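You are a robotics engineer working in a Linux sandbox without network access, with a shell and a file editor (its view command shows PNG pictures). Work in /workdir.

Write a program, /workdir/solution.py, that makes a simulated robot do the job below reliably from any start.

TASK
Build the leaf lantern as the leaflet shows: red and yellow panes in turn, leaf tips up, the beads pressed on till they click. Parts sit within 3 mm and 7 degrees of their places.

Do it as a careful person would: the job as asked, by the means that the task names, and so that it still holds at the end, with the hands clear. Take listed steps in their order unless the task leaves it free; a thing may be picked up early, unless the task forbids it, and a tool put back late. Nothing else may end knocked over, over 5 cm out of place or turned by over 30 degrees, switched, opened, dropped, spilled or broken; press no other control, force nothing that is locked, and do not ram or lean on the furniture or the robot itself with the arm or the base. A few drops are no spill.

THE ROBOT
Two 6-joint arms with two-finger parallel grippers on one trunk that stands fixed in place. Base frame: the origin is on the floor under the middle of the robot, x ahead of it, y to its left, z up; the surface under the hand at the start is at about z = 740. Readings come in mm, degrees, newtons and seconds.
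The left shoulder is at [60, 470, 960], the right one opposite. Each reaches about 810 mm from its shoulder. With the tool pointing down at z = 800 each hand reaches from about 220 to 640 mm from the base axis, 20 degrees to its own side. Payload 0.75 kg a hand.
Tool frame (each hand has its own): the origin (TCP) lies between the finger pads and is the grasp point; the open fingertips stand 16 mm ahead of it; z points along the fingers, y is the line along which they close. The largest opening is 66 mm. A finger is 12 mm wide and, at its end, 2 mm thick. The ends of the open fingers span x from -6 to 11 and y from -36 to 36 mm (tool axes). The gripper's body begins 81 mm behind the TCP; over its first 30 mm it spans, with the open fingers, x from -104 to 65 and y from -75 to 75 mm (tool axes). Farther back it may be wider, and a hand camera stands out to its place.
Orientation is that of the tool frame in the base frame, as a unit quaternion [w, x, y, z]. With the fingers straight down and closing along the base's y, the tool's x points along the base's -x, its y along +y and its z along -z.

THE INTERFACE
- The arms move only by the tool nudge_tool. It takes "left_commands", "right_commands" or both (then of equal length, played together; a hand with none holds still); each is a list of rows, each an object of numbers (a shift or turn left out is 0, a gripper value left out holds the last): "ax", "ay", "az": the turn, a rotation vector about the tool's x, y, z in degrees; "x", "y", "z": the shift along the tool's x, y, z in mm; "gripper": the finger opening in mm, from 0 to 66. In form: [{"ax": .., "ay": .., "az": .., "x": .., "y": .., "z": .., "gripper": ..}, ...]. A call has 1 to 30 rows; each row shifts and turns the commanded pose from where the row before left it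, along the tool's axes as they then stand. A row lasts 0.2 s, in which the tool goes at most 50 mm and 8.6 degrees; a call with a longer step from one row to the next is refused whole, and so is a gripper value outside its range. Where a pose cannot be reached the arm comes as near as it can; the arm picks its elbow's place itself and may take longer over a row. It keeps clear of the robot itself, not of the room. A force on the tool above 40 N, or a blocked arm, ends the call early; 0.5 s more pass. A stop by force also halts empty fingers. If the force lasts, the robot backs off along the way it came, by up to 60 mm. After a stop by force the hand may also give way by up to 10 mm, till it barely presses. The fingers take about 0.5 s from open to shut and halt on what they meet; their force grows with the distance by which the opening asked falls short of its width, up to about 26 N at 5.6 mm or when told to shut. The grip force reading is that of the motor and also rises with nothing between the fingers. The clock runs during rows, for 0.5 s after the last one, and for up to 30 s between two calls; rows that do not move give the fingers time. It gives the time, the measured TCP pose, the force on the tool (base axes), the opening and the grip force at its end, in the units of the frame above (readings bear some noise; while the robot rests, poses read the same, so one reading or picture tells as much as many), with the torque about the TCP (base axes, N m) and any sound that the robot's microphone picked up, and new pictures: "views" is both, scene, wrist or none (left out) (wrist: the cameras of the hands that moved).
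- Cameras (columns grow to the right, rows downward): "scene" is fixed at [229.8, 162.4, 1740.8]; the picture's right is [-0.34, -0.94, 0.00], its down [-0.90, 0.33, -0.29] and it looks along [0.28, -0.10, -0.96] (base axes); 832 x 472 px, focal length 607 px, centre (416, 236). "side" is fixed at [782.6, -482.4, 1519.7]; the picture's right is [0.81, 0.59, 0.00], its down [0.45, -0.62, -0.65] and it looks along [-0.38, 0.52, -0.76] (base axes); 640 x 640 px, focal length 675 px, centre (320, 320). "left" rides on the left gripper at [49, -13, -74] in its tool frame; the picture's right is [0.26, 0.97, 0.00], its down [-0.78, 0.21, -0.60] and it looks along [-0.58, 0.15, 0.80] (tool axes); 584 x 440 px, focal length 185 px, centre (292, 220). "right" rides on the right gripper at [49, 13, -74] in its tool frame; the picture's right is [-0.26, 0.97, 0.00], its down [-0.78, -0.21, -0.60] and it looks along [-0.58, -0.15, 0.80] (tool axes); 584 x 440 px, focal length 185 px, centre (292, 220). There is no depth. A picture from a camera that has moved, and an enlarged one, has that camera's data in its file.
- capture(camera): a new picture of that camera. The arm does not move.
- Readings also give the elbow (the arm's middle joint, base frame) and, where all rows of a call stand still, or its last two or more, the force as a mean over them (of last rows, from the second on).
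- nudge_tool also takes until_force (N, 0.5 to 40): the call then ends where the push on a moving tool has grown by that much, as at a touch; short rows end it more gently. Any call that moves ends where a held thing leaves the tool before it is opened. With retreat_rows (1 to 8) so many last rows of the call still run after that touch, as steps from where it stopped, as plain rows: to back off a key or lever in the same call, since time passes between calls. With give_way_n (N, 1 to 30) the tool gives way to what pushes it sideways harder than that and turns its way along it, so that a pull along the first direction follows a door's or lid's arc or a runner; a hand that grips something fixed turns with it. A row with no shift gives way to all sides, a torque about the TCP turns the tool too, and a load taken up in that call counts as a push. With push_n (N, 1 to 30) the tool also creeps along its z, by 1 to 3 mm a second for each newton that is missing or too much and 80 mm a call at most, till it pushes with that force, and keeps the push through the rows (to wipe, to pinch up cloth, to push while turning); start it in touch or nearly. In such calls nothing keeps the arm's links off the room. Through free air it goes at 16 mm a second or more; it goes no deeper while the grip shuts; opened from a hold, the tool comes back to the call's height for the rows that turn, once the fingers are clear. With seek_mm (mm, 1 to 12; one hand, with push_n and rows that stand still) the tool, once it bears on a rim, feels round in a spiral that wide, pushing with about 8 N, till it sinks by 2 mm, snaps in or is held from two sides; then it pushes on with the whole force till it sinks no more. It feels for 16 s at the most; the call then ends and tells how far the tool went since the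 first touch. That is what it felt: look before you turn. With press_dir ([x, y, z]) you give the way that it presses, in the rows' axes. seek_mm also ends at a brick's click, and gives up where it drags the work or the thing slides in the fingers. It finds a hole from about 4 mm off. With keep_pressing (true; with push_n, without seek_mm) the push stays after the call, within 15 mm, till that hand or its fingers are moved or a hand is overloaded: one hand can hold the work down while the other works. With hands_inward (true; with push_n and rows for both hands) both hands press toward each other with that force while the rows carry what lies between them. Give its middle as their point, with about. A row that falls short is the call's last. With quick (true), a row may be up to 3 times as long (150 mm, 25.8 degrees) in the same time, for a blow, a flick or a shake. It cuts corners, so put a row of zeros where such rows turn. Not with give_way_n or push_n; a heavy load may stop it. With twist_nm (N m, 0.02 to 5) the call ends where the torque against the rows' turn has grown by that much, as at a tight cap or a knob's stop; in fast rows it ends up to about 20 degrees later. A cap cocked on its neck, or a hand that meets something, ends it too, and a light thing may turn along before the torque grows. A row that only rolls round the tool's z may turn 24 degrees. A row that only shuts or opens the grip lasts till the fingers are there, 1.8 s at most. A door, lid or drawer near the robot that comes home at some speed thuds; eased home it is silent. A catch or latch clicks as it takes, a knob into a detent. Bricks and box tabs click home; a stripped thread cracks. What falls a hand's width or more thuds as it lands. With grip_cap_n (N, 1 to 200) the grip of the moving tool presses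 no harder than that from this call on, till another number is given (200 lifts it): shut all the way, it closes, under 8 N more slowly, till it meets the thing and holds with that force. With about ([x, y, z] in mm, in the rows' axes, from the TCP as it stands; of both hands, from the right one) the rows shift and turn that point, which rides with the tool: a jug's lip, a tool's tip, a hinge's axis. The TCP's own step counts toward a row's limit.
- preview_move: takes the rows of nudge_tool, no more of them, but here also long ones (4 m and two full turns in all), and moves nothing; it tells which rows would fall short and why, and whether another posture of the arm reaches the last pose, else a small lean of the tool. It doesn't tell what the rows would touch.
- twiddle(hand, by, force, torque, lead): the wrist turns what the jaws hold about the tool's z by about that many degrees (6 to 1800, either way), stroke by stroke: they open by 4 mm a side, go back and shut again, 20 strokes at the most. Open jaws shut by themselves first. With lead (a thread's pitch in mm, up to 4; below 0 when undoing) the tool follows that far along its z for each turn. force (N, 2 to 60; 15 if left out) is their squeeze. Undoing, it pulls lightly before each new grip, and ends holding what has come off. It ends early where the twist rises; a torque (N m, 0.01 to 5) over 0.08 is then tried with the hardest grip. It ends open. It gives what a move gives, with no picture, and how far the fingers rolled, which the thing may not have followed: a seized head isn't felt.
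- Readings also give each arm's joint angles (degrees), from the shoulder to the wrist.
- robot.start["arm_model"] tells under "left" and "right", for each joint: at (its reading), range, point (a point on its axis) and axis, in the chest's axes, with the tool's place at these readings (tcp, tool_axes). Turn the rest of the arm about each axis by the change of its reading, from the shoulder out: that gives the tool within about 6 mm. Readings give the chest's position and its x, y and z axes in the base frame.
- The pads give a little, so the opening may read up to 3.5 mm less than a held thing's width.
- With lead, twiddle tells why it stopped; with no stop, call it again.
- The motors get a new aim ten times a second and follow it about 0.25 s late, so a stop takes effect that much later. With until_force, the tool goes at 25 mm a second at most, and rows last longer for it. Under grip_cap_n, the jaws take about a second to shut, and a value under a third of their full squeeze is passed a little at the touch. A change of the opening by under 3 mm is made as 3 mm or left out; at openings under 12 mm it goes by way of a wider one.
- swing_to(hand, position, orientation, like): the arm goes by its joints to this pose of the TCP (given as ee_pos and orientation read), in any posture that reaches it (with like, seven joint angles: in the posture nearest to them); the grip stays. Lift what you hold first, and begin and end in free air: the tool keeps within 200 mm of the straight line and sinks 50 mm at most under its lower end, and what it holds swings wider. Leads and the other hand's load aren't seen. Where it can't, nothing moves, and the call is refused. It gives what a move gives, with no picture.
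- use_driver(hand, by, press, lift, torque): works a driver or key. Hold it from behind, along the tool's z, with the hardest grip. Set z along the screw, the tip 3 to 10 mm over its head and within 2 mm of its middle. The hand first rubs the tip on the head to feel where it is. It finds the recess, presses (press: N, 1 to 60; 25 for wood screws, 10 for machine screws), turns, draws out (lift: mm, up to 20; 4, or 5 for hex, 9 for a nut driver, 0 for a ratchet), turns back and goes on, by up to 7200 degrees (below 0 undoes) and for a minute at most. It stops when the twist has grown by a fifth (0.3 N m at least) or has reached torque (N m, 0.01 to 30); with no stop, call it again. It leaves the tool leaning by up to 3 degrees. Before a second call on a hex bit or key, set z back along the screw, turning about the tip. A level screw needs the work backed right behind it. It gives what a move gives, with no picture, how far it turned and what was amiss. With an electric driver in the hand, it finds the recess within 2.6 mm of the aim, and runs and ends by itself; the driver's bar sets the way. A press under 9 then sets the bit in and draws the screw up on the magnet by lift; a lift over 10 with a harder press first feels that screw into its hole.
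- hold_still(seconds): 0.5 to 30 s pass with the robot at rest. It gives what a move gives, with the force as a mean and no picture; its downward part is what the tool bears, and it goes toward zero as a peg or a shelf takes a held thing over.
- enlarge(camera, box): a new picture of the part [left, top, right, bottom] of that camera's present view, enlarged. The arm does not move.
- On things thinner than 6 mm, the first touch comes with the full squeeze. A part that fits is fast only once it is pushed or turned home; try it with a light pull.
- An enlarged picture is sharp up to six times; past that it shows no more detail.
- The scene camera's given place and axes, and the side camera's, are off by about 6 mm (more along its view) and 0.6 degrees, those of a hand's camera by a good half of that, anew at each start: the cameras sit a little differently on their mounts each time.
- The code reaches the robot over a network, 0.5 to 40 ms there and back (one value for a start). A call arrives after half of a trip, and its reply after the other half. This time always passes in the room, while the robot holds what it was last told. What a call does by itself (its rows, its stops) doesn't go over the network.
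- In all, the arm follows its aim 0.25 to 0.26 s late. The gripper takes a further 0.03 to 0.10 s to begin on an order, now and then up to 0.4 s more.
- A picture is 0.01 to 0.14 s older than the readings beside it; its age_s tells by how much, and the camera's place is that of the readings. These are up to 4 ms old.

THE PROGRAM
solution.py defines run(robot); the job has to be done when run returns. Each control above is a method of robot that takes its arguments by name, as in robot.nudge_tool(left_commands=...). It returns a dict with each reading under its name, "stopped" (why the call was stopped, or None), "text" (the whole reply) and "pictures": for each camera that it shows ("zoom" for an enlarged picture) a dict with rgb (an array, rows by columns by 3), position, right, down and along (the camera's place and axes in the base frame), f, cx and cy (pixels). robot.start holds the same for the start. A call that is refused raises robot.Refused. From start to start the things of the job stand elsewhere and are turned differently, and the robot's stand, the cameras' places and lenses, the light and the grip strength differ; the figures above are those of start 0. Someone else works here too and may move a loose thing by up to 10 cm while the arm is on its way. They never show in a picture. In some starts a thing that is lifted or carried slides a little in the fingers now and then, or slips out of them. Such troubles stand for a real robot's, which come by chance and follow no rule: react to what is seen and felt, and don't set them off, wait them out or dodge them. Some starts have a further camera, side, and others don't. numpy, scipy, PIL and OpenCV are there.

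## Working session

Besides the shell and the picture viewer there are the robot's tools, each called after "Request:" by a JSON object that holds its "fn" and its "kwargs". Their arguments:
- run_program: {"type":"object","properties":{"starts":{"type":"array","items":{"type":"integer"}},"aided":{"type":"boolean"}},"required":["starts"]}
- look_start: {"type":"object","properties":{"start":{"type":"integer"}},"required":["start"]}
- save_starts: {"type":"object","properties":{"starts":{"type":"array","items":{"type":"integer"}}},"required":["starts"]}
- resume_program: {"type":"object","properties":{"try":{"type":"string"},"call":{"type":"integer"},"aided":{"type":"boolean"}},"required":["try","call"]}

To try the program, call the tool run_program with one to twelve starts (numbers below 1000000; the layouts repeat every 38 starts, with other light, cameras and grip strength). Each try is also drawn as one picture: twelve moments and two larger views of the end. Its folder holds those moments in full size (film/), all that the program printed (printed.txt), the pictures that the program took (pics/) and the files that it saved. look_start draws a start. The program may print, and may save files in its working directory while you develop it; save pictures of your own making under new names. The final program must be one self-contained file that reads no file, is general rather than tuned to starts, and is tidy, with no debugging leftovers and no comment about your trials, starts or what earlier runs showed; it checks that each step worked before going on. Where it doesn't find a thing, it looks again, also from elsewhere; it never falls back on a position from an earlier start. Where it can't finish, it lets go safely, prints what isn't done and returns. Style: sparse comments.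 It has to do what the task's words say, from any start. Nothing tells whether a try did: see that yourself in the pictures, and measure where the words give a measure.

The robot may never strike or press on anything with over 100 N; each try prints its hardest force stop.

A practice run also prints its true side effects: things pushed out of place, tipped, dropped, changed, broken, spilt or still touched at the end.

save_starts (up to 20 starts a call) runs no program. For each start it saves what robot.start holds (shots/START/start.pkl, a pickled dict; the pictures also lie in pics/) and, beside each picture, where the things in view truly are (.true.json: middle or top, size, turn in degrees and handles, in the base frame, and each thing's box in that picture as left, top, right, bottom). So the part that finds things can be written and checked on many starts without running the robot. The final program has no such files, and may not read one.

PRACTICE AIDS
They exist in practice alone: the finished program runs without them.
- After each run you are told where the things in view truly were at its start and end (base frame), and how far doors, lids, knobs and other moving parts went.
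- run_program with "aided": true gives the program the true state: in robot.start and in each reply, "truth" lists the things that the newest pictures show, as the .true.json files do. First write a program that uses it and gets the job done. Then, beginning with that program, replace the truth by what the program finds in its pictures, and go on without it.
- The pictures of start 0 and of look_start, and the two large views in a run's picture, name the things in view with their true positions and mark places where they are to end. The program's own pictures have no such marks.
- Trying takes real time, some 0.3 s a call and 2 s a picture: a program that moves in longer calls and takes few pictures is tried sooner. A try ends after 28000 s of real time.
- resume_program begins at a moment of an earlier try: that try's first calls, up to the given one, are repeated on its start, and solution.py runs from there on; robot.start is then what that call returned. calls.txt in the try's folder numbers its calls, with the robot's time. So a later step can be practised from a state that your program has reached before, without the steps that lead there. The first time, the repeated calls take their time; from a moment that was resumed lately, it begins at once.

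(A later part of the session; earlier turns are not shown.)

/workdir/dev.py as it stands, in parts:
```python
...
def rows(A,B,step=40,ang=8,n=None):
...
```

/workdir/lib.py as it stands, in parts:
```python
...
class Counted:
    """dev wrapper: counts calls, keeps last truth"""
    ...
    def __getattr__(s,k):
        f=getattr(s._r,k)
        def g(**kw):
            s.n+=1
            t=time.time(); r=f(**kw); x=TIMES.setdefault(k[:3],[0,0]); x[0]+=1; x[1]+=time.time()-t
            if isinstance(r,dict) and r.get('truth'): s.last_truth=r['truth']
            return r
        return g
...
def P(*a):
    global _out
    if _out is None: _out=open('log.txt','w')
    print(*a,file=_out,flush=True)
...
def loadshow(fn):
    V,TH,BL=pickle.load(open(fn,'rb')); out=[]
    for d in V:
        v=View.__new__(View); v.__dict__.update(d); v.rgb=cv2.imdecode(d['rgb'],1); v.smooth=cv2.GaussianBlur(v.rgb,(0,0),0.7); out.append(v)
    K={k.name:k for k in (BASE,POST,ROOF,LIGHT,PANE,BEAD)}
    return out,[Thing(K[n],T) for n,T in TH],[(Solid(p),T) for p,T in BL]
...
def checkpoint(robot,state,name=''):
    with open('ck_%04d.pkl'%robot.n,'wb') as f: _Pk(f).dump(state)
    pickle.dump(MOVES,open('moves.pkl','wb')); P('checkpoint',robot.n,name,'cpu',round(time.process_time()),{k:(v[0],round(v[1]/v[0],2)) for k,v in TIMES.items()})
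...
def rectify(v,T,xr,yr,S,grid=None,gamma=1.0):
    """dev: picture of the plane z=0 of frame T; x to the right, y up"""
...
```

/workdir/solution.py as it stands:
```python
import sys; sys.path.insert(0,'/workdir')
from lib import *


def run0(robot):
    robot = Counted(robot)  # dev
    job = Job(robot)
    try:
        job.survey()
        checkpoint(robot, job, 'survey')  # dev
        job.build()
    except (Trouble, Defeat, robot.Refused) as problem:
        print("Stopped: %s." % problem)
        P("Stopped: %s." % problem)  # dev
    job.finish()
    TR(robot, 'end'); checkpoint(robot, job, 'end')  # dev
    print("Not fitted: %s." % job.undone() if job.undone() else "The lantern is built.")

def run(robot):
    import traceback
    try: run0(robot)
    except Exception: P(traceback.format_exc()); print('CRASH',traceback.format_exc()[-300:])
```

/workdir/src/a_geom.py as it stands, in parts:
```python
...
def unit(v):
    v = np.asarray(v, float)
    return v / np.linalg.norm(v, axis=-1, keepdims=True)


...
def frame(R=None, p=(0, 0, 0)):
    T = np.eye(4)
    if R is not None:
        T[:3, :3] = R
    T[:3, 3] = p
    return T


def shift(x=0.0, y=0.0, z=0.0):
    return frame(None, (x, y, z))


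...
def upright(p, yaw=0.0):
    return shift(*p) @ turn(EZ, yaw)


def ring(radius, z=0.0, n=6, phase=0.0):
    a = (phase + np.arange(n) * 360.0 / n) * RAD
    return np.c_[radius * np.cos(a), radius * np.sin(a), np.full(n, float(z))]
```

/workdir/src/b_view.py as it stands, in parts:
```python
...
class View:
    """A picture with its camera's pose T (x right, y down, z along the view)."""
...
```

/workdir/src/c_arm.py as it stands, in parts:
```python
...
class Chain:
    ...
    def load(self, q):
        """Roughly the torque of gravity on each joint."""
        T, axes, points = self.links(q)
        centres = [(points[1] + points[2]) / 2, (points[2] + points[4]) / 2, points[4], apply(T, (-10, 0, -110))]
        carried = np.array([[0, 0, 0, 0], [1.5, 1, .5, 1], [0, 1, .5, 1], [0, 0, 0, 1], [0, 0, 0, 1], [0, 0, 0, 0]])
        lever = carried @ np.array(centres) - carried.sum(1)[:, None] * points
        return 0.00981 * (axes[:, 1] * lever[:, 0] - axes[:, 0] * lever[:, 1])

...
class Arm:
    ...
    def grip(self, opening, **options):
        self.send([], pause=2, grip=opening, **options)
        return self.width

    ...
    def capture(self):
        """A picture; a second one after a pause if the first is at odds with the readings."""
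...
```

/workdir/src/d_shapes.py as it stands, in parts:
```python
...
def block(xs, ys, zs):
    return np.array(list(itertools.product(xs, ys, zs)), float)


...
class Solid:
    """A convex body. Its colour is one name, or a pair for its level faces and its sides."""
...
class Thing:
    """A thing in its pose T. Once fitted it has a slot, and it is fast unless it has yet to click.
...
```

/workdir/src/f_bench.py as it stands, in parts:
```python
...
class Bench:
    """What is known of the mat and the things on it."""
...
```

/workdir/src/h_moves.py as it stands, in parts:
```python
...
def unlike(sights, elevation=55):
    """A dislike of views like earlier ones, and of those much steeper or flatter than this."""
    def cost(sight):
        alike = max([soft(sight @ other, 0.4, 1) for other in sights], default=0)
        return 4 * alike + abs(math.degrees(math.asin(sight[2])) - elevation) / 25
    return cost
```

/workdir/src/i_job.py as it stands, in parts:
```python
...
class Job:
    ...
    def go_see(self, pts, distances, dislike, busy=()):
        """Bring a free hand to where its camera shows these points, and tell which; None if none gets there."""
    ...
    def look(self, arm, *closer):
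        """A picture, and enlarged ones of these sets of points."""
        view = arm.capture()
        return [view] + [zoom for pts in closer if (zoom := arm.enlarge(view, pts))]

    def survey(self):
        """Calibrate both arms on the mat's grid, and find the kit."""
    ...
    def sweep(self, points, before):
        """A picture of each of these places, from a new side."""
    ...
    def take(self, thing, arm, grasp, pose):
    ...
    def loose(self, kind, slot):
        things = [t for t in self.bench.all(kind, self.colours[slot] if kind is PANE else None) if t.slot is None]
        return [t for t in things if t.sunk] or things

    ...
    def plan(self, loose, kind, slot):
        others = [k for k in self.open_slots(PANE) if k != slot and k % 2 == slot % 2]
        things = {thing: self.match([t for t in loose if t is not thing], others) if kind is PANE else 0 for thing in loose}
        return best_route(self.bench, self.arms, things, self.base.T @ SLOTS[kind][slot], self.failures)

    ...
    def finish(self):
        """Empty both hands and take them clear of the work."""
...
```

```bash
cd /workdir && cat > t38.py <<'E'
from lib import *
V,TH,BL=loadshow(sys.argv[1])
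print(len(V),[v.T[:3,3].round() for v in V])
ims=[v.rgb for v in V[:int(sys.argv[2])]]
while len(ims)%3: ims.append(ims[0]*0)
Image.fromarray(np.vstack([np.hstack(ims[i:i+3]) for i in range(0,len(ims),3)])).save('pics/m.png')
E
python3 t38.py runs/033_start121/show/129_search_pane.pkl 6; grep -A12 'slipped' runs/024_start38/log.txt | cut -c1-200 | head -40; grep -E "^57[0-3]" runs/033_start121/calls.txt | cut -c1-900
```

```text
25 [array([ 489., -118.,  185.]), array([497., 143., 245.]), array([333., -18., 156.]), array([ 271., -293.,  215.]), array([ 574., -334.,  216.]), array([ 279., -208.,  177.]), array([ 417., -108.,  216.]), array([291., 192., 219.]), array([552., 334., 119.]), array([321., 431., 182.]), array([516., 227., 237.]), array([497., 532., 149.]), array([630., 454., 218.]), array([ 505., -321.,  178.]), array([ 531., -210.,  234.]), array([ 412., -125.,  235.]), array([ 461., -207.,  216.]), array([211.,  38., 178.]), array([412., -54., 223.]), array([408., 279., 221.]), array([564., 136., 235.]), array([252., 340., 222.]), array([455., 405., 220.]), array([323., 610., 183.]), array([670., 524., 182.])]
  TROUBLE the roof slipped out of the fingers
   T  base 529,91/-90/0 | pa@1 r54 z29 t0 | pa@120 r54 z29 t0 | pa@180 r54 z29 t0 | pa@241 r53 z29 t0 | pa@300 r53 z29 t0 | pa@60 r54 z29 t0 | po@150 r62 z16 t0 | po@210 r61 z16 t0 | po@271 r61 z16 t0
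checkpoint 641 trouble cpu 118 {'swi': (3, 0.69), 'nud': (386, 1.94), 'cap': (134, 0.66), 'enl': (118, 0.55)}
   cand roof 285.0 473.0 0.37 [280.37 474.87  -9.  ] 45 0.1 222
   cand roof 285.0 447.0 0.33 [280.28 447.05  -9.  ] 11 0.07 234
   cand roof 391.0 313.0 0.31 [386.29 312.29   0.  ] 17 0.82 381
  search roof []
   T  base 529,91/-90/0 | pa@1 r54 z29 t0 | pa@120 r54 z29 t0 | pa@180 r54 z29 t0 | pa@241 r53 z29 t0 | pa@300 r53 z29 t0 | pa@60 r54 z29 t0 | po@150 r62 z16 t0 | po@210 r61 z16 t0 | po@271 r61 z16 t0
    #146
roof 0 from [386.29 312.29   0.  ] 0.9 [('take', 'l', ((0, 0, 26.5), 45, 15), 0), ('fit', 'l', ((0, 0, 26.5), 45, 15), 0)]
  locate roof [ 0.02  0.1   0.15 -0.19 -0.07  0.08] 0.85 265 True
    #147
  locate roof [-0.13  0.05  0.06  0.09 -0.01  0.  ] 0.83 254 True
--
  TROUBLE the roof slipped out of the fingers
   T  base 529,91/-90/0 | pa@1 r54 z29 t0 | pa@120 r54 z29 t0 | pa@180 r54 z29 t0 | pa@241 r53 z29 t0 | pa@300 r53 z29 t0 | pa@60 r54 z29 t0 | po@150 r62 z16 t0 | po@210 r61 z16 t0 | po@271 r61 z16 t0
checkpoint 668 trouble cpu 122 {'swi': (4, 0.7), 'nud': (403, 1.99), 'cap': (140, 0.66), 'enl': (121, 0.55)}
   cand roof 287.0 443.0 0.33 [280.74 440.43  -9.  ] 23 0.1 235
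   cand roof 289.0 473.0 0.33 [281.04 474.07  -9.  ] 46 0.09 218
   cand roof 397.0 311.0 0.31 [392.19 310.56   0.  ] 14 0.82 379
  search roof []
   T  base 529,91/-90/0 | pa@1 r54 z29 t0 | pa@120 r54 z29 t0 | pa@180 r54 z29 t0 | pa@241 r53 z29 t0 | pa@300 r53 z29 t0 | pa@60 r54 z29 t0 | po@150 r62 z16 t0 | po@210 r61 z16 t0 | po@271 r61 z16 t0
    #150
roof 0 from [392.19 310.56   0.  ] 0.9 [('take', 'l', ((0, 0, 26.5), 45, 15), 0), ('fit', 'l', ((0, 0, 26.5), 45, 15), 0)]
  locate roof [-0.1  -0.1   0.3   0.24 -0.21 -0.05] 0.89 265 True
    #151
  locate roof [-0.07 -0.06  0.01 -0.16 -0.02 -0.01] 0.86 254 True
570 627.0 s enlarge
571 628.6 s nudge_tool
572 630.1 s nudge_tool
573 630.9 s swing_to
```

View /workdir/pics/m.png

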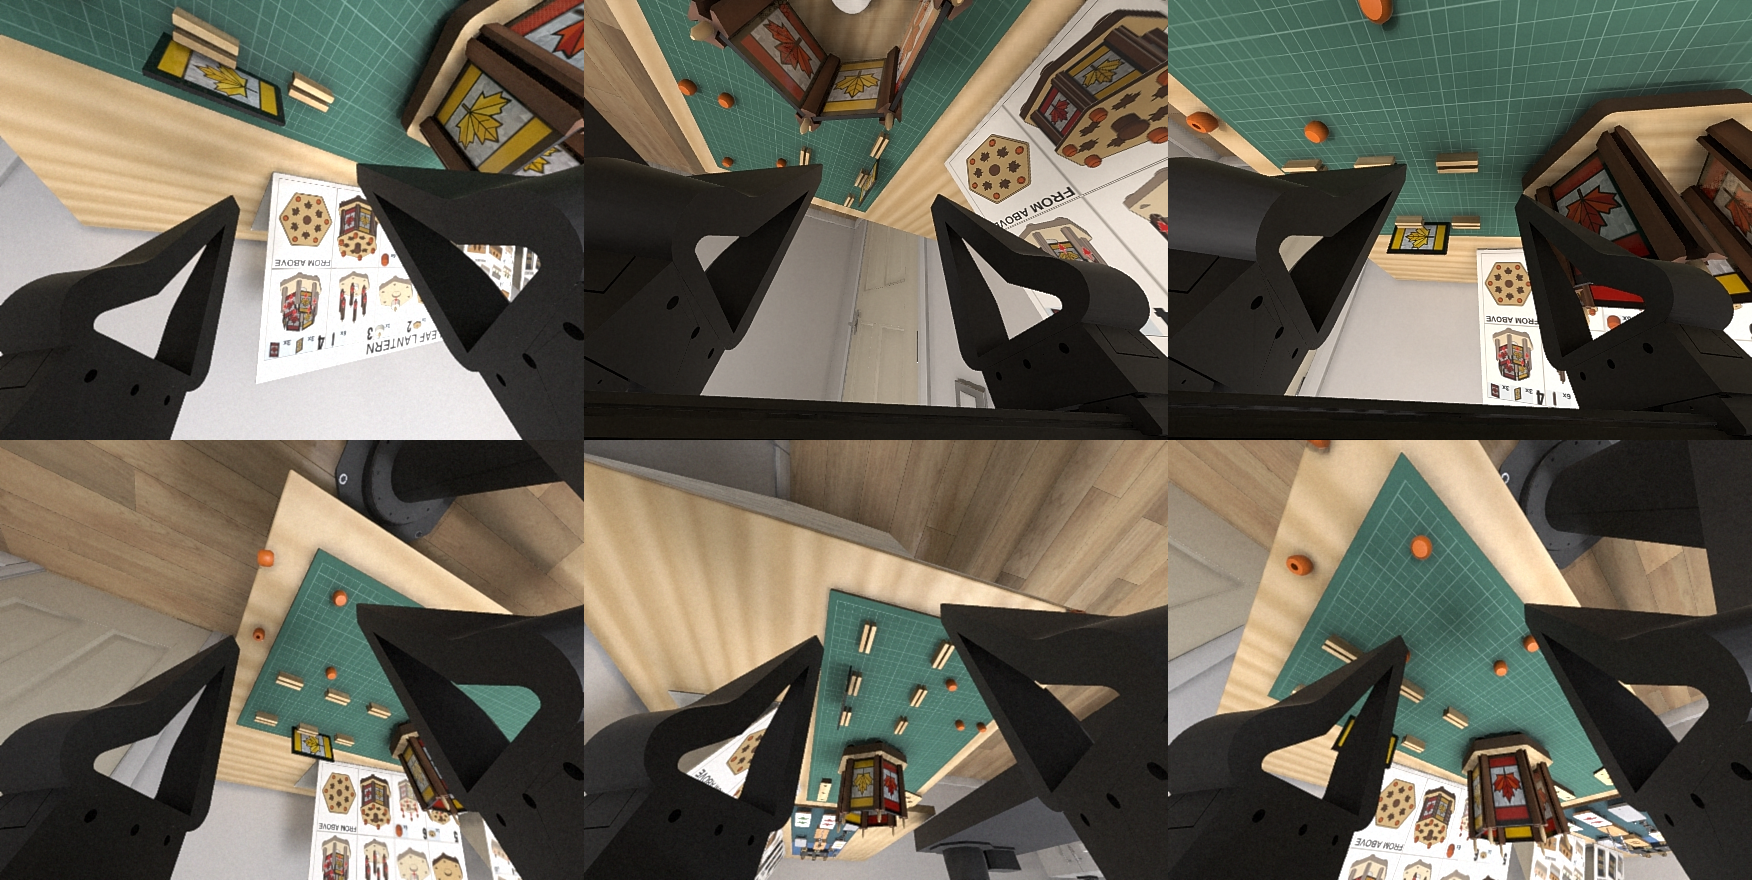

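```bash
cd /workdir && cat > t39.py <<'E'
from lib import *
import glob
ims=[]
for run in sys.argv[1:]:
  fs=sorted(glob.glob('runs/%s/show/*locate_pane.pkl'%run))
  for f in fs[::2][:7]:
    V,TH,BL=loadshow(f); T=TH[0].T; v=V[-1]
    F=T@frame(np.c_[EY,EZ,EX])
    ims.append(rectify(v,F,(-30,30),(-4,92),4,10))
while len(ims)%7: ims.append(ims[0]*0)
Image.fromarray(np.vstack([np.hstack(ims[i:i+7]) for i in range(0,len(ims),7)])).save('pics/m.png')
E
python3 t39.py 033_start121 033_start80 033_start93
```

```text
(no output)
```

View /workdir/pics/m.png

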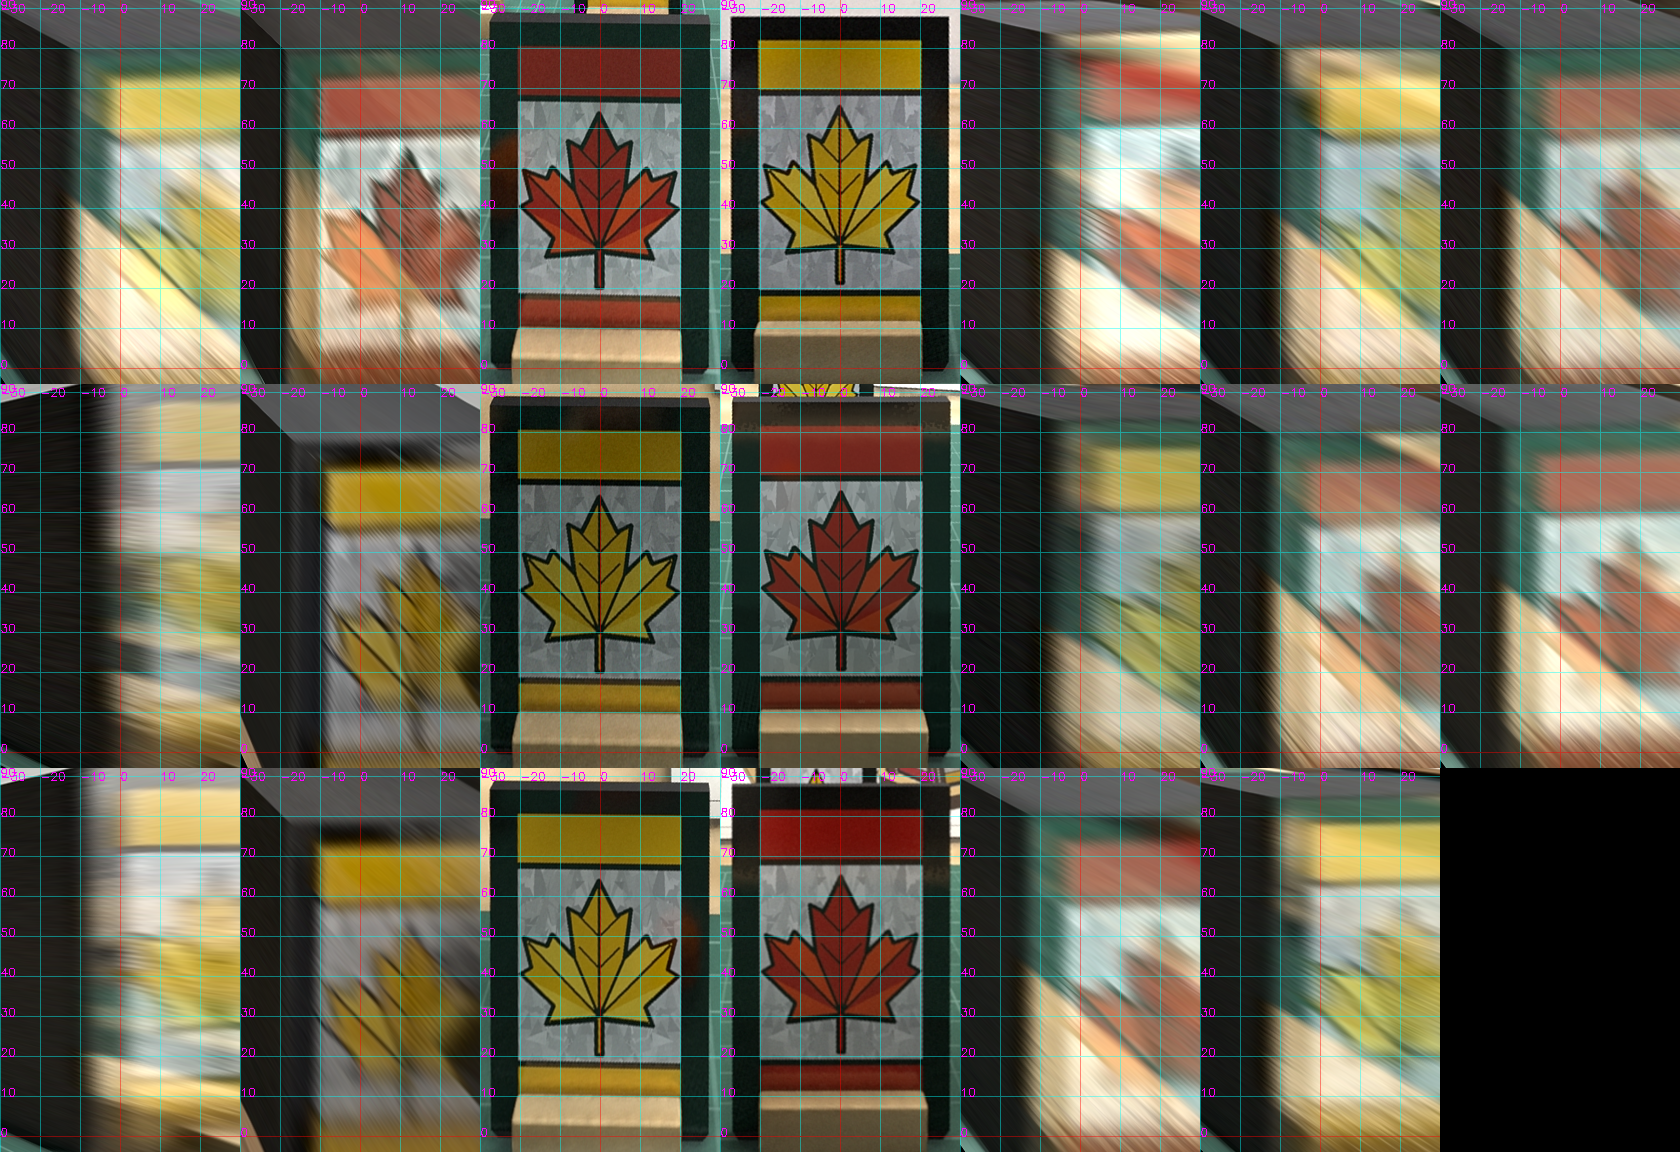

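```bash
cd /workdir && python3 - <<'E'
import json,glob
f=sorted(glob.glob('shots/*/pics/*.true.json'))[0]; d=json.load(open(f)); print(json.dumps(d)[:1500])
E
cat > exp_drop.py <<'E'
import sys; sys.path.insert(0,'/workdir')
from lib import *
import lib, random
class Dropper(Counted):
    row=None
    def nudge_tool(s,**kw):
        if s.row is not None:
            k=[k for k in kw if k.endswith('commands')][0]; rows=kw[k]
            if len(rows)>7:
                rows[min(s.row,len(rows)-3)]['gripper']=s.opening; s.row=None
        return Counted.__getattr__(s,'nudge_tool')(**kw)
def save(name,views,job,extra):
    pickle.dump(([dict(rgb=cv2.imencode('.png',w.rgb)[1],**{k:x for k,x in w.__dict__.items() if k not in('rgb','smooth')}) for w in views],
                 [(t.kind.name,t.T,t.colour) for t in job.bench.things],(job.bench.low,job.bench.high),extra),open(name+'.pkl','wb'))
def run0(robot):
    robot=Dropper(robot); job=Job(robot); job.survey(); checkpoint(robot,job,'survey')
    job.colours=['red','yellow']*3
    rng=random.Random(int(job.base.T[0,3]*1000))
    gone=[]
    for n,kind in enumerate([POST,PANE,POST,PANE,POST,PANE]):
        try:
            job.slot=rng.randrange(6); job.failures.clear()
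            found=job.plan([t for t in job.loose(kind,job.slot) if t not in gone],kind,job.slot)
            thing,steps,cost=found; gone.append(thing); arm=steps[0].arm
            job.take(thing,*steps[0][1:])
            robot.row=rng.choice([1,2,2,3,3,4,5,7]); robot.opening=steps[0].grasp.opening-6 if steps[0].grasp.width<40 else 64
            row=robot.row
            try: getattr(job,steps[1].verb)(thing,*steps[1][1:])
            except Trouble as t: P('TROUBLE',t)
            arm.thing=None; arm.opening=robot.opening; robot.row=None
            job.bench.things.remove(thing); near=thing.middle
            P('dropped',kind.name,row,near,thing.origin[:3,3])
            views=job.sweep((*near[:2],20)+ring(35,0,3),[])
            views+=job.sweep((*near[:2],20)+ring(80,0,3,60),views)
            tr=[]
            for a in job.arms[:1]:
                robot.capture(camera='scene'); tr=[x for x in robot.last_truth if kind.name in x['name']]
            known=[t.middle for t in job.bench.all(kind)]
            cand=[(min(np.linalg.norm(np.array(x['centre'])+(-11.75,10.2,-749)-k) for k in known),i) for i,x in enumerate(tr)]
            x=tr[max(cand)[1]]; c=np.array(x['centre'])+(-11.75,10.2,-749); P('truth',x,c)
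            # a ball stands in for it
            ball=Thing(kind,upright(c-kind.middle),thing.colour); gone.append(ball)
            close,sights=[],[]
            for k in range(3):
                a=job.go_see(c+ring(20),(100,140,190),unlike(sights,55),[(Solid(block((-55,55),(-55,55),(-10,50))),shift(*c))])
                if a:
                    close+=job.look(a,c+block((-50,50),(-50,50),(-12,25))); sights.append(unit(close[-1].T[:3,3]-c))
            save('drop%d'%n,views+close,job,dict(kind=kind.name,colour=thing.colour,near=near,truth=x,c=c,nsearch=len(views)))
            job.bench.things.append(ball)
            job.bench.fixed.append((Solid(block((-50,50),(-50,50),(-10,20))),shift(*c)))
        except Exception:
            import traceback; P(traceback.format_exc()); robot.row=None
            for a in job.arms:
                if a.thing: a.thing=None; a.grip(66)
    job.finish()
def run(robot):
    import traceback
    try: run0(robot)
    except Exception: P(traceback.format_exc()); print('CRASH',traceback.format_exc()[-300:])
E
cp exp_drop.py solution.py
```

```text
{"time_s": 0.0, "things": [{"name": "lantern base", "centre": [532.0, 90.0, 763.0], "size": [162.0, 140.0, 29.0], "yaw": -90.0, "tilt": 0, "foot_top_z": [749.0, 778.0], "box": [213, 184, 282, 248]}, {"name": "electric tea light", "centre": [388.0, 157.0, 768.0], "size": [38.0, 38.0, 38.0], "yaw": -38.0, "tilt": 0, "foot_top_z": [749.0, 787.0], "box": [284, 151, 305, 175]}, {"name": "grooved post", "centre": [542.0, 370.0, 809.0], "size": [16.0, 18.0, 118.0], "yaw": -90.0, "tilt": 0, "foot_top_z": [750.0, 867.0]}, {"name": "grooved post", "centre": [542.0, 315.0, 809.0], "size": [16.0, 18.0, 118.0], "yaw": -90.0, "tilt": 0, "foot_top_z": [750.0, 867.0], "box": [335, 239, 352, 277]}, {"name":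 "grooved post", "centre": [542.0, 260.0, 809.0], "size": [16.0, 18.0, 118.0], "yaw": -90.0, "tilt": 0, "foot_top_z": [750.0, 867.0], "box": [314, 234, 328, 272]}, {"name": "grooved post", "centre": [622.0, 370.0, 809.0], "size": [16.0, 18.0, 118.0], "yaw": -90.0, "tilt": 0, "foot_top_z": [750.0, 867.0], "box": [341, 266, 358, 303]}, {"name": "grooved post", "centre": [622.0, 315.0, 809.0], "size": [16.0, 18.0, 118.0], "yaw": -90.0, "tilt": 0, "foot_top_z": [750.0, 867.0], "box": [324, 261, 336, 299]}, {"name": "grooved post", "centre": [622.0, 260.0, 809.0], "size": [16.0, 18.0, 118.0], "yaw": -90.0, "tilt": 0, "foot_top_z": [750.0, 867.0], "box": [303, 257, 314, 295]}, {"name": "red leaf pane", "centre": [513.0, -55.0, 793.0], "size": [54.0, 3.0, 88.0], "yaw": -90.0, "tilt": 2, "foot_top_
```

Request:
{"fn": "run_program", "kwargs": {"starts": [114,115,116,117,118,119,120,122], "aided": true}}

```text
start 114: the program ran to its end; ended at 713 s after 454 calls; force stops 0; side effects: none; picture: runs/034_start114/film.png
truly, at the start (base frame, mm): lantern base middle [532.0, 90.0, 763.0], turned -90.0 degrees; electric tea light middle [388.0, 157.0, 768.0], turned -38.0 degrees; grooved post middle [542.0, 370.0, 809.0], turned -90.0 degrees; grooved post middle [542.0, 315.0, 809.0], turned -90.0 degrees; grooved post middle [542.0, 260.0, 809.0], turned -90.0 degrees; grooved post middle [622.0, 370.0, 809.0], turned -90.0 degrees; grooved post middle [622.0, 315.0, 809.0], turned -90.0 degrees; grooved post middle [622.0, 260.0, 809.0], turned -90.0 degrees; red leaf pane middle [513.0, -55.0, 793.0], turned -90.0 degrees; yellow leaf pane middle [618.0, -55.0, 793.0], turned -90.0 degrees; red leaf pane middle [513.0, -140.0, 793.0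], turned -90.0 degrees; yellow leaf pane middle [618.0, -140.0, 793.0], turned -90.0 degrees; red leaf pane middle [513.0, -225.0, 793.0], turned -90.0 degrees; yellow leaf pane middle [618.0, -225.0, 793.0], turned -90.0 degrees; lantern roof middle [394.0, 308.0, 764.0], turned 81.0 degrees; wooden bead middle [578.0, -216.0, 757.0], turned 69.0 degrees
truly, at the end (base frame, mm): lantern base middle [532.0, 90.0, 763.0], turned -90.0 degrees; electric tea light middle [388.0, 157.0, 768.0], turned -38.0 degrees; grooved post middle [559.0, 400.0, 808.0], turned -90.0 degrees; grooved post middle [542.0, 315.0, 809.0], turned -90.0 degrees; grooved post middle [590.0, 187.0, 757.0], turned -151.0 degrees; grooved post middle [622.0, 370.0, 809.0], turned -90.0 degrees; grooved post middle [622.0, 315.0, 809.0], turned -90.0 degrees; grooved post middle [642.0, 137.0, 757.0], turned -8.0 degrees; red leaf pane middle [513.0, -55.0, 793.0], turned -90.0 degrees; yellow leaf pane middle [618.0, -55.0, 793.0], turned -90.0 degrees; red leaf pane middle [506.0, -124.0, 764.0], turned -92.0 degrees; yellow leaf pane middle [620.0, -140.0, 793.0], turned -90.0 degrees; red leaf pane middle [446.0, -203.0, 750.0], turned -113.0 degrees; yellow leaf pane middle [595.0, -146.0, 775.0], turned 33.0 degrees; lantern roof middle [394.0, 308.0, 764.0], turned 81.0 degrees; wooden bead middle [578.0, -216.0, 757.0], turned 69.0 degrees

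start 115: the program ran to its end; ended at 719 s after 466 calls; force stops 0; side effects: none; picture: runs/034_start115/film.png
truly, at the start (base frame, mm): lantern base middle [482.0, 90.0, 763.0], turned -90.0 degrees; electric tea light middle [317.0, 52.0, 768.0], turned -166.0 degrees; grooved post middle [492.0, 370.0, 809.0], turned -90.0 degrees; grooved post middle [492.0, 315.0, 809.0], turned -90.0 degrees; grooved post middle [492.0, 260.0, 809.0], turned -90.0 degrees; grooved post middle [572.0, 370.0, 809.0], turned -90.0 degrees; grooved post middle [572.0, 315.0, 809.0], turned -90.0 degrees; grooved post middle [572.0, 260.0, 809.0], turned -90.0 degrees; red leaf pane middle [463.0, -55.0, 793.0], turned -90.0 degrees; yellow leaf pane middle [568.0, -55.0, 793.0], turned -90.0 degrees; red leaf pane middle [463.0, -140.0, 793.0], turned -90.0 degrees; yellow leaf pane middle [568.0, -140.0, 793.0], turned -90.0 degrees; red leaf pane middle [463.0, -225.0, 793.0], turned -90.0 degrees; yellow leaf pane middle [568.0, -225.0, 793.0], turned -90.0 degrees; lantern roof middle [377.0, 310.0, 764.0], turned -90.0 degrees; wooden bead middle [329.0, -224.0, 757.0], turned 134.0 degrees
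truly, at the end (base frame, mm): lantern base middle [483.0, 90.0, 763.0], turned -91.0 degrees; electric tea light middle [317.0, 52.0, 768.0], turned -166.0 degrees; grooved post middle [492.0, 370.0, 809.0], turned -90.0 degrees; grooved post middle [492.0, 315.0, 809.0], turned -90.0 degrees; grooved post middle [492.0, 260.0, 809.0], turned -90.0 degrees; grooved post middle [516.0, 358.0, 771.0], turned -69.0 degrees; grooved post middle [504.0, 329.0, 778.0], turned -123.0 degrees; grooved post middle [537.0, 120.0, 824.0], turned -90.0 degrees; red leaf pane middle [462.0, -54.0, 793.0], turned -90.0 degrees; yellow leaf pane middle [568.0, -55.0, 793.0], turned -90.0 degrees; red leaf pane middle [370.0, -145.0, 750.0], turned -84.0 degrees; yellow leaf pane middle [569.0, -140.0, 793.0], turned -90.0 degrees; red leaf pane middle [507.0, -225.0, 758.0], turned -90.0 degrees; yellow leaf pane middle [569.0, -225.0, 793.0], turned -90.0 degrees; lantern roof middle [377.0, 310.0, 764.0], turned -90.0 degrees; wooden bead middle [329.0, -224.0, 757.0], turned 134.0 degrees

start 116: the program ran to its end; ended at 854 s after 598 calls; force stops 0; side effects: none; picture: runs/034_start116/film.png
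truly, at the start (base frame, mm): lantern base middle [482.0, 140.0, 763.0], turned -90.0 degrees; electric tea light middle [350.0, 74.0, 768.0], turned -34.0 degrees; grooved post middle [492.0, 420.0, 809.0], turned -90.0 degrees; grooved post middle [492.0, 365.0, 809.0], turned -90.0 degrees; grooved post middle [492.0, 310.0, 809.0], turned -90.0 degrees; grooved post middle [572.0, 420.0, 809.0], turned -90.0 degrees; grooved post middle [572.0, 365.0, 809.0], turned -90.0 degrees; grooved post middle [572.0, 310.0, 809.0], turned -90.0 degrees; red leaf pane middle [463.0, -5.0, 793.0], turned -90.0 degrees; yellow leaf pane middle [568.0, -5.0, 793.0], turned -90.0 degrees; red leaf pane middle [463.0, -90.0, 793.0], turned -90.0 degrees; yellow leaf pane middle [568.0, -90.0, 793.0], turned -90.0 degrees; red leaf pane middle [463.0, -175.0, 793.0], turned -90.0 degrees; yellow leaf pane middle [568.0, -175.0, 793.0], turned -90.0 degrees; lantern roof middle [377.0, 360.0, 764.0], turned -90.0 degrees; wooden bead middle [495.0, -73.0, 757.0], turned -22.0 degrees
truly, at the end (base frame, mm): lantern base middle [482.0, 140.0, 763.0], turned -90.0 degrees; electric tea light middle [350.0, 74.0, 768.0], turned -34.0 degrees; grooved post middle [492.0, 420.0, 809.0], turned -90.0 degrees; grooved post middle [492.0, 365.0, 809.0], turned -90.0 degrees; grooved post middle [560.0, 246.0, 757.0], turned -121.0 degrees; grooved post middle [572.0, 420.0, 809.0], turned -90.0 degrees; grooved post middle [572.0, 365.0, 809.0], turned -90.0 degrees; grooved post middle [588.0, 180.0, 757.0], turned 65.0 degrees; red leaf pane middle [542.0, 44.0, 750.0], turned -69.0 degrees; yellow leaf pane middle [570.0, -5.0, 793.0], turned -90.0 degrees; red leaf pane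 middle [458.0, -2.0, 764.0], turned -2.0 degrees; yellow leaf pane middle [554.0, 49.0, 753.0], turned -47.0 degrees; red leaf pane middle [463.0, -175.0, 793.0], turned -90.0 degrees; yellow leaf pane middle [568.0, -175.0, 793.0], turned -90.0 degrees; lantern roof middle [377.0, 360.0, 764.0], turned -90.0 degrees; wooden bead middle [495.0, -73.0, 757.0], turned -22.0 degrees

start 117: the program ran to its end; ended at 857 s after 558 calls; force stops 0; side effects: none; picture: runs/034_start117/film.png
truly, at the start (base frame, mm): lantern base middle [482.0, -10.0, 763.0], turned -90.0 degrees; electric tea light middle [344.0, -68.0, 768.0], turned 165.0 degrees; grooved post middle [492.0, 270.0, 809.0], turned -90.0 degrees; grooved post middle [492.0, 215.0, 809.0], turned -90.0 degrees; grooved post middle [492.0, 160.0, 809.0], turned -90.0 degrees; grooved post middle [572.0, 270.0, 809.0], turned -90.0 degrees; grooved post middle [572.0, 215.0, 809.0], turned -90.0 degrees; grooved post middle [572.0, 160.0, 809.0], turned -90.0 degrees; red leaf pane middle [463.0, -155.0, 793.0], turned -90.0 degrees; yellow leaf pane middle [568.0, -155.0, 793.0], turned -90.0 degrees; red leaf pane middle [463.0, -240.0, 793.0], turned -90.0 degrees; yellow leaf pane middle [568.0, -240.0, 793.0], turned -90.0 degrees; red leaf pane middle [463.0, -325.0, 793.0], turned -90.0 degrees; yellow leaf pane middle [568.0, -325.0, 793.0], turned -90.0 degrees; lantern roof middle [368.0, 236.0, 764.0], turned -25.0 degrees; wooden bead middle [300.0, -259.0, 757.0], turned 163.0 degrees
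truly, at the end (base frame, mm): lantern base middle [482.0, -10.0, 763.0], turned -90.0 degrees; electric tea light middle [344.0, -68.0, 768.0], turned 165.0 degrees; grooved post middle [516.0, 246.0, 757.0], turned -126.0 degrees; grooved post middle [492.0, 215.0, 809.0], turned -90.0 degrees; grooved post middle [493.0, 160.0, 809.0], turned -91.0 degrees; grooved post middle [572.0, 270.0, 809.0], turned -90.0 degrees; grooved post middle [572.0, 215.0, 809.0], turned -90.0 degrees; grooved post middle [572.0, 160.0, 809.0], turned -90.0 degrees; red leaf pane middle [460.0, -148.0, 764.0], turned 118.0 degrees; yellow leaf pane middle [568.0, -155.0, 793.0], turned -90.0 degrees; red leaf pane middle [465.0, -240.0, 793.0], turned -90.0 degrees; yellow leaf pane middle [569.0, -240.0, 793.0], turned -90.0 degrees; red leaf pane middle [514.0, -324.0, 750.0], turned -90.0 degrees; yellow leaf pane middle [569.0, -325.0, 793.0], turned -90.0 degrees; lantern roof middle [368.0, 236.0, 764.0], turned -25.0 degrees; wooden bead middle [300.0, -259.0, 757.0], turned 163.0 degrees

start 118: the program ran to its end; ended at 758 s after 493 calls; force stops 0; side effects: none; picture: runs/034_start118/film.png
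truly, at the start (base frame, mm): lantern base middle [482.0, 90.0, 763.0], turned -90.0 degrees; electric tea light middle [312.0, 194.0, 768.0], turned -86.0 degrees; grooved post middle [492.0, 370.0, 809.0], turned -90.0 degrees; grooved post middle [492.0, 315.0, 809.0], turned -90.0 degrees; grooved post middle [492.0, 260.0, 809.0], turned -90.0 degrees; grooved post middle [572.0, 370.0, 809.0], turned -90.0 degrees; grooved post middle [572.0, 315.0, 809.0], turned -90.0 degrees; grooved post middle [572.0, 260.0, 809.0], turned -90.0 degrees; red leaf pane middle [463.0, -55.0, 793.0], turned -90.0 degrees; yellow leaf pane middle [568.0, -55.0, 793.0], turned -90.0 degrees; red leaf pane middle [463.0, -140.0, 793.0], turned -90.0 degrees; yellow leaf pane middle [568.0, -140.0, 793.0], turned -90.0 degrees; red leaf pane middle [463.0, -225.0, 793.0], turned -90.0 degrees; yellow leaf pane middle [568.0, -225.0, 793.0], turned -90.0 degrees; lantern roof middle [377.0, 310.0, 764.0], turned -90.0 degrees; wooden bead middle [358.0, -69.0, 757.0], turned 126.0 degrees
truly, at the end (base frame, mm): lantern base middle [482.0, 90.0, 763.0], turned -90.0 degrees; electric tea light middle [312.0, 194.0, 768.0], turned -86.0 degrees; grooved post middle [492.0, 370.0, 809.0], turned -90.0 degrees; grooved post middle [492.0, 315.0, 809.0], turned -90.0 degrees; grooved post middle [547.0, 10.0, 757.0], turned 146.0 degrees; grooved post middle [579.0, 342.0, 822.0], turned -96.0 degrees; grooved post middle [572.0, 315.0, 809.0], turned -90.0 degrees; grooved post middle [570.0, 177.0, 757.0], turned -121.0 degrees; red leaf pane middle [442.0, -7.0, 759.0], turned -98.0 degrees; yellow leaf pane middle [568.0, -55.0, 793.0], turned -90.0 degrees; red leaf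 pane middle [463.0, -140.0, 793.0], turned -90.0 degrees; yellow leaf pane middle [462.0, -33.0, 764.0], turned -172.0 degrees; red leaf pane middle [464.0, -225.0, 793.0], turned -90.0 degrees; yellow leaf pane middle [637.0, -196.0, 748.0], turned -112.0 degrees; lantern roof middle [377.0, 310.0, 764.0], turned -90.0 degrees; wooden bead middle [358.0, -69.0, 757.0], turned 126.0 degrees

start 119: the program ran to its end; ended at 827 s after 533 calls; force stops 0; side effects: none; picture: runs/034_start119/film.png
truly, at the start (base frame, mm): lantern base middle [482.0, -10.0, 763.0], turned -90.0 degrees; electric tea light middle [315.0, -27.0, 768.0], turned -148.0 degrees; grooved post middle [492.0, 270.0, 809.0], turned -90.0 degrees; grooved post middle [492.0, 215.0, 809.0], turned -90.0 degrees; grooved post middle [492.0, 160.0, 809.0], turned -90.0 degrees; grooved post middle [572.0, 270.0, 809.0], turned -90.0 degrees; grooved post middle [572.0, 215.0, 809.0], turned -90.0 degrees; grooved post middle [572.0, 160.0, 809.0], turned -90.0 degrees; red leaf pane middle [463.0, -155.0, 793.0], turned -90.0 degrees; yellow leaf pane middle [568.0, -155.0, 793.0], turned -90.0 degrees; red leaf pane middle [463.0, -240.0, 793.0], turned -90.0 degrees; yellow leaf pane middle [568.0, -240.0, 793.0], turned -90.0 degrees; red leaf pane middle [463.0, -325.0, 793.0], turned -90.0 degrees; yellow leaf pane middle [568.0, -325.0, 793.0], turned -90.0 degrees; lantern roof middle [377.0, 210.0, 764.0], turned -90.0 degrees; wooden bead middle [311.0, -324.0, 757.0], turned -146.0 degrees
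truly, at the end (base frame, mm): lantern base middle [482.0, -10.0, 763.0], turned -90.0 degrees; electric tea light middle [315.0, -27.0, 768.0], turned -148.0 degrees; grooved post middle [492.0, 270.0, 809.0], turned -90.0 degrees; grooved post middle [492.0, 215.0, 809.0], turned -90.0 degrees; grooved post middle [492.0, 160.0, 809.0], turned -90.0 degrees; grooved post middle [571.0, 270.0, 809.0], turned -90.0 degrees; grooved post middle [572.0, 215.0, 809.0], turned -90.0 degrees; grooved post middle [513.0, 103.0, 757.0], turned -154.0 degrees; red leaf pane middle [492.0, -184.0, 764.0], turned 94.0 degrees; yellow leaf pane middle [508.0, -151.0, 758.0], turned -90.0 degrees; red leaf pane middle [463.0, -242.0, 793.0], turned -90.0 degrees; yellow leaf pane middle [568.0, -240.0, 793.0], turned -90.0 degrees; red leaf pane middle [464.0, -325.0, 793.0], turned -90.0 degrees; yellow leaf pane middle [530.0, -166.0, 760.0], turned -165.0 degrees; lantern roof middle [377.0, 210.0, 764.0], turned -90.0 degrees; wooden bead middle [311.0, -324.0, 757.0], turned -146.0 degrees

start 120: the program ran to its end; ended at 705 s after 474 calls; force stops 0; side effects: none; picture: runs/034_start120/film.png
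truly, at the start (base frame, mm): lantern base middle [482.0, 140.0, 763.0], turned -90.0 degrees; electric tea light middle [341.0, 106.0, 768.0], turned 147.0 degrees; grooved post middle [492.0, 420.0, 809.0], turned -90.0 degrees; grooved post middle [492.0, 365.0, 809.0], turned -90.0 degrees; grooved post middle [492.0, 310.0, 809.0], turned -90.0 degrees; grooved post middle [572.0, 420.0, 809.0], turned -90.0 degrees; grooved post middle [572.0, 365.0, 809.0], turned -90.0 degrees; grooved post middle [572.0, 310.0, 809.0], turned -90.0 degrees; red leaf pane middle [463.0, -5.0, 793.0], turned -90.0 degrees; yellow leaf pane middle [568.0, -5.0, 793.0], turned -90.0 degrees; red leaf pane middle [463.0, -90.0, 793.0], turned -90.0 degrees; yellow leaf pane middle [568.0, -90.0, 793.0], turned -90.0 degrees; red leaf pane middle [463.0, -175.0, 793.0], turned -90.0 degrees; yellow leaf pane middle [568.0, -175.0, 793.0], turned -90.0 degrees; lantern roof middle [334.0, 361.0, 764.0], turned -69.0 degrees; wooden bead middle [378.0, -163.0, 757.0], turned 67.0 degrees
truly, at the end (base frame, mm): lantern base middle [482.0, 140.0, 763.0], turned -90.0 degrees; electric tea light middle [341.0, 106.0, 768.0], turned 147.0 degrees; grooved post middle [438.0, 393.0, 767.0], turned -61.0 degrees; grooved post middle [492.0, 365.0, 809.0], turned -90.0 degrees; grooved post middle [492.0, 310.0, 809.0], turned -90.0 degrees; grooved post middle [572.0, 420.0, 809.0], turned -91.0 degrees; grooved post middle [572.0, 365.0, 809.0], turned -90.0 degrees; grooved post middle [604.0, 228.0, 757.0], turned 86.0 degrees; red leaf pane middle [554.0, 58.0, 750.0], turned -76.0 degrees; yellow leaf pane middle [567.0, -5.0, 793.0], turned -90.0 degrees; red leaf pane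 middle [460.0, -90.0, 793.0], turned -90.0 degrees; yellow leaf pane middle [489.0, -119.0, 758.0], turned 0.0 degrees; red leaf pane middle [459.0, -175.0, 793.0], turned -90.0 degrees; yellow leaf pane middle [569.0, -176.0, 793.0], turned -90.0 degrees; lantern roof middle [334.0, 361.0, 764.0], turned -69.0 degrees; wooden bead middle [378.0, -163.0, 757.0], turned 67.0 degrees

start 122: the program ran to its end; ended at 790 s after 513 calls; force stops 0; side effects: none; picture: runs/034_start122/film.png
truly, at the start (base frame, mm): lantern base middle [532.0, -10.0, 763.0], turned -90.0 degrees; electric tea light middle [388.0, -106.0, 768.0], turned -16.0 degrees; grooved post middle [542.0, 270.0, 809.0], turned -90.0 degrees; grooved post middle [542.0, 215.0, 809.0], turned -90.0 degrees; grooved post middle [542.0, 160.0, 809.0], turned -90.0 degrees; grooved post middle [622.0, 270.0, 809.0], turned -90.0 degrees; grooved post middle [622.0, 215.0, 809.0], turned -90.0 degrees; grooved post middle [622.0, 160.0, 809.0], turned -90.0 degrees; red leaf pane middle [513.0, -155.0, 793.0], turned -90.0 degrees; yellow leaf pane middle [618.0, -155.0, 793.0], turned -90.0 degrees; red leaf pane middle [513.0, -240.0, 793.0], turned -90.0 degrees; yellow leaf pane middle [618.0, -240.0, 793.0], turned -90.0 degrees; red leaf pane middle [513.0, -325.0, 793.0], turned -90.0 degrees; yellow leaf pane middle [618.0, -325.0, 793.0], turned -90.0 degrees; lantern roof middle [397.0, 226.0, 764.0], turned -18.0 degrees; wooden bead middle [589.0, -228.0, 757.0], turned 91.0 degrees
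truly, at the end (base frame, mm): lantern base middle [532.0, -10.0, 763.0], turned -90.0 degrees; electric tea light middle [388.0, -106.0, 768.0], turned -16.0 degrees; grooved post middle [615.0, 348.0, 757.0], turned -81.0 degrees; grooved post middle [542.0, 215.0, 809.0], turned -90.0 degrees; grooved post middle [590.0, 89.0, 757.0], turned -91.0 degrees; grooved post middle [622.0, 270.0, 809.0], turned -87.0 degrees; grooved post middle [622.0, 215.0, 809.0], turned -90.0 degrees; grooved post middle [622.0, 160.0, 809.0], turned -90.0 degrees; red leaf pane middle [513.0, -155.0, 793.0], turned -90.0 degrees; yellow leaf pane middle [624.0, -114.0, 759.0], turned -78.0 degrees; red leaf pane middle [513.0, -240.0, 793.0], turned -90.0 degrees; yellow leaf pane middle [673.0, -213.0, 750.0], turned -56.0 degrees; red leaf pane middle [513.0, -325.0, 793.0], turned -90.0 degrees; yellow leaf pane middle [620.0, -326.0, 793.0], turned -90.0 degrees; lantern roof middle [397.0, 226.0, 764.0], turned -19.0 degrees; wooden bead middle [589.0, -228.0, 757.0], turned 91.0 degrees
```

```bash
cd /workdir; cat >> lib.py <<'E'
def loaddrop(fn):
    V,TH,(low,high),ex=pickle.load(open(fn,'rb')); out=[]
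    for d in V:
        v=View.__new__(View); v.__dict__.update(d); v.rgb=cv2.imdecode(d['rgb'],1); v.smooth=cv2.GaussianBlur(v.rgb,(0,0),0.7); out.append(v)
    K={k.name:k for k in (BASE,POST,ROOF,LIGHT,PANE,BEAD,RACK,STAND)}
    b=Bench.__new__(Bench); b.low,b.high=low,high; b.things=[Thing(K[n],T,c) for n,T,c in TH]; ex['kind']=K[ex['kind']]
    return out,b,ex
def tile(ims,cols,w,h,fn='pics/m.png',labels=None):
    o=[]
    for i,im in enumerate(ims):
        s=min(w/im.shape[1],h/im.shape[0]); im=cv2.resize(im,None,fx=s,fy=s,interpolation=cv2.INTER_AREA)[:h,:w]
        im=np.ascontiguousarray(np.pad(im,((0,h-im.shape[0]),(0,w-im.shape[1]),(0,0))))
        if labels: cv2.putText(im,labels[i],(3,14),0,0.5,(0,0,0),3); cv2.putText(im,labels[i],(3,14),0,0.5,(255,255,255),1)
        o.append(im)
    while len(o)%cols: o.append(o[0]*0)
    Image.fromarray(np.vstack([np.hstack(o[i:i+cols]) for i in range(0,len(o),cols)])).save(fn)
E
cat > t40.py <<'E'
from lib import *
import glob
ims,L=[],[]
for f in sorted(glob.glob('runs/034_*/drop[%s].pkl'%sys.argv[1])):
    V,b,ex=loaddrop(f); z=[v for v in V[ex['nsearch']:] if v.f>200] or V[ex['nsearch']:]
    print(f,len(V),ex['c'],ex['truth']['tilt'],np.linalg.norm((ex['c']-ex['near'])[:2]).round())
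    if z: ims.append(z[0].rgb); L.append(f[14:17]+'/'+f[-5])
tile(ims,6,300,240,labels=L)
E
python3 t40.py 024; grep -c Traceback runs/034*/log.txt
```

```text
runs/034_start114/drop0.pkl 12 [547.25 410.2   59.  ] 0 342.0
runs/034_start114/drop2.pkl 12 [630.25 147.2    8.  ] 90 96.0
runs/034_start114/drop4.pkl 12 [577.25 197.2    8.  ] 90 66.0
runs/034_start115/drop0.pkl 12 [508.25 359.2   22.  ] 90 200.0
runs/034_start115/drop2.pkl 12 [492.25 340.2   30.  ] 63 211.0
runs/034_start115/drop4.pkl 12 [525.25 130.2   75.  ] 0 2.0
runs/034_start116/drop0.pkl 12 [575.25 190.2    8.  ] 90 146.0
runs/034_start116/drop2.pkl 12 [560.25 430.2   60.  ] 0 343.0
runs/034_start116/drop4.pkl 12 [548.25 256.2    8.  ] 90 185.0
runs/034_start117/drop0.pkl 12 [504.25 256.2    8.  ] 90 288.0
runs/034_start117/drop2.pkl 12 [560.25 280.2   60.  ] 0 236.0
runs/034_start118/drop0.pkl 12 [558.25 187.2    8.  ] 90 173.0
runs/034_start118/drop2.pkl 12 [567.25 352.2   73.  ] 0 286.0
runs/034_start118/drop4.pkl 12 [535.25  20.2    8.  ] 90 67.0
runs/034_start119/drop0.pkl 12 [551.25 275.2   61.  ] 11 246.0
runs/034_start119/drop2.pkl 12 [501.25 113.2    8.  ] 90 60.0
runs/034_start119/drop4.pkl 12 [480.25 280.2   60.  ] 0 218.0
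runs/034_start120/drop0.pkl 12 [560.25 430.2   60.  ] 0 287.0
runs/034_start120/drop2.pkl 12 [426.25 403.2   18.  ] 95 284.0
runs/034_start120/drop4.pkl 12 [592.25 238.2    8.  ] 90 137.0
runs/034_start122/drop0.pkl 12 [603.25 358.2    8.  ] 90 390.0
runs/034_start122/drop2.pkl 12 [610.25 280.2   60.  ] 0 252.0
runs/034_start122/drop4.pkl 12 [578.25  99.2    8.  ] 90 69.0
runs/034_start114/log.txt:0
runs/034_start115/log.txt:0
runs/034_start116/log.txt:0
runs/034_start117/log.txt:1
runs/034_start118/log.txt:0
runs/034_start119/log.txt:0
runs/034_start120/log.txt:0
runs/034_start122/log.txt:0
```

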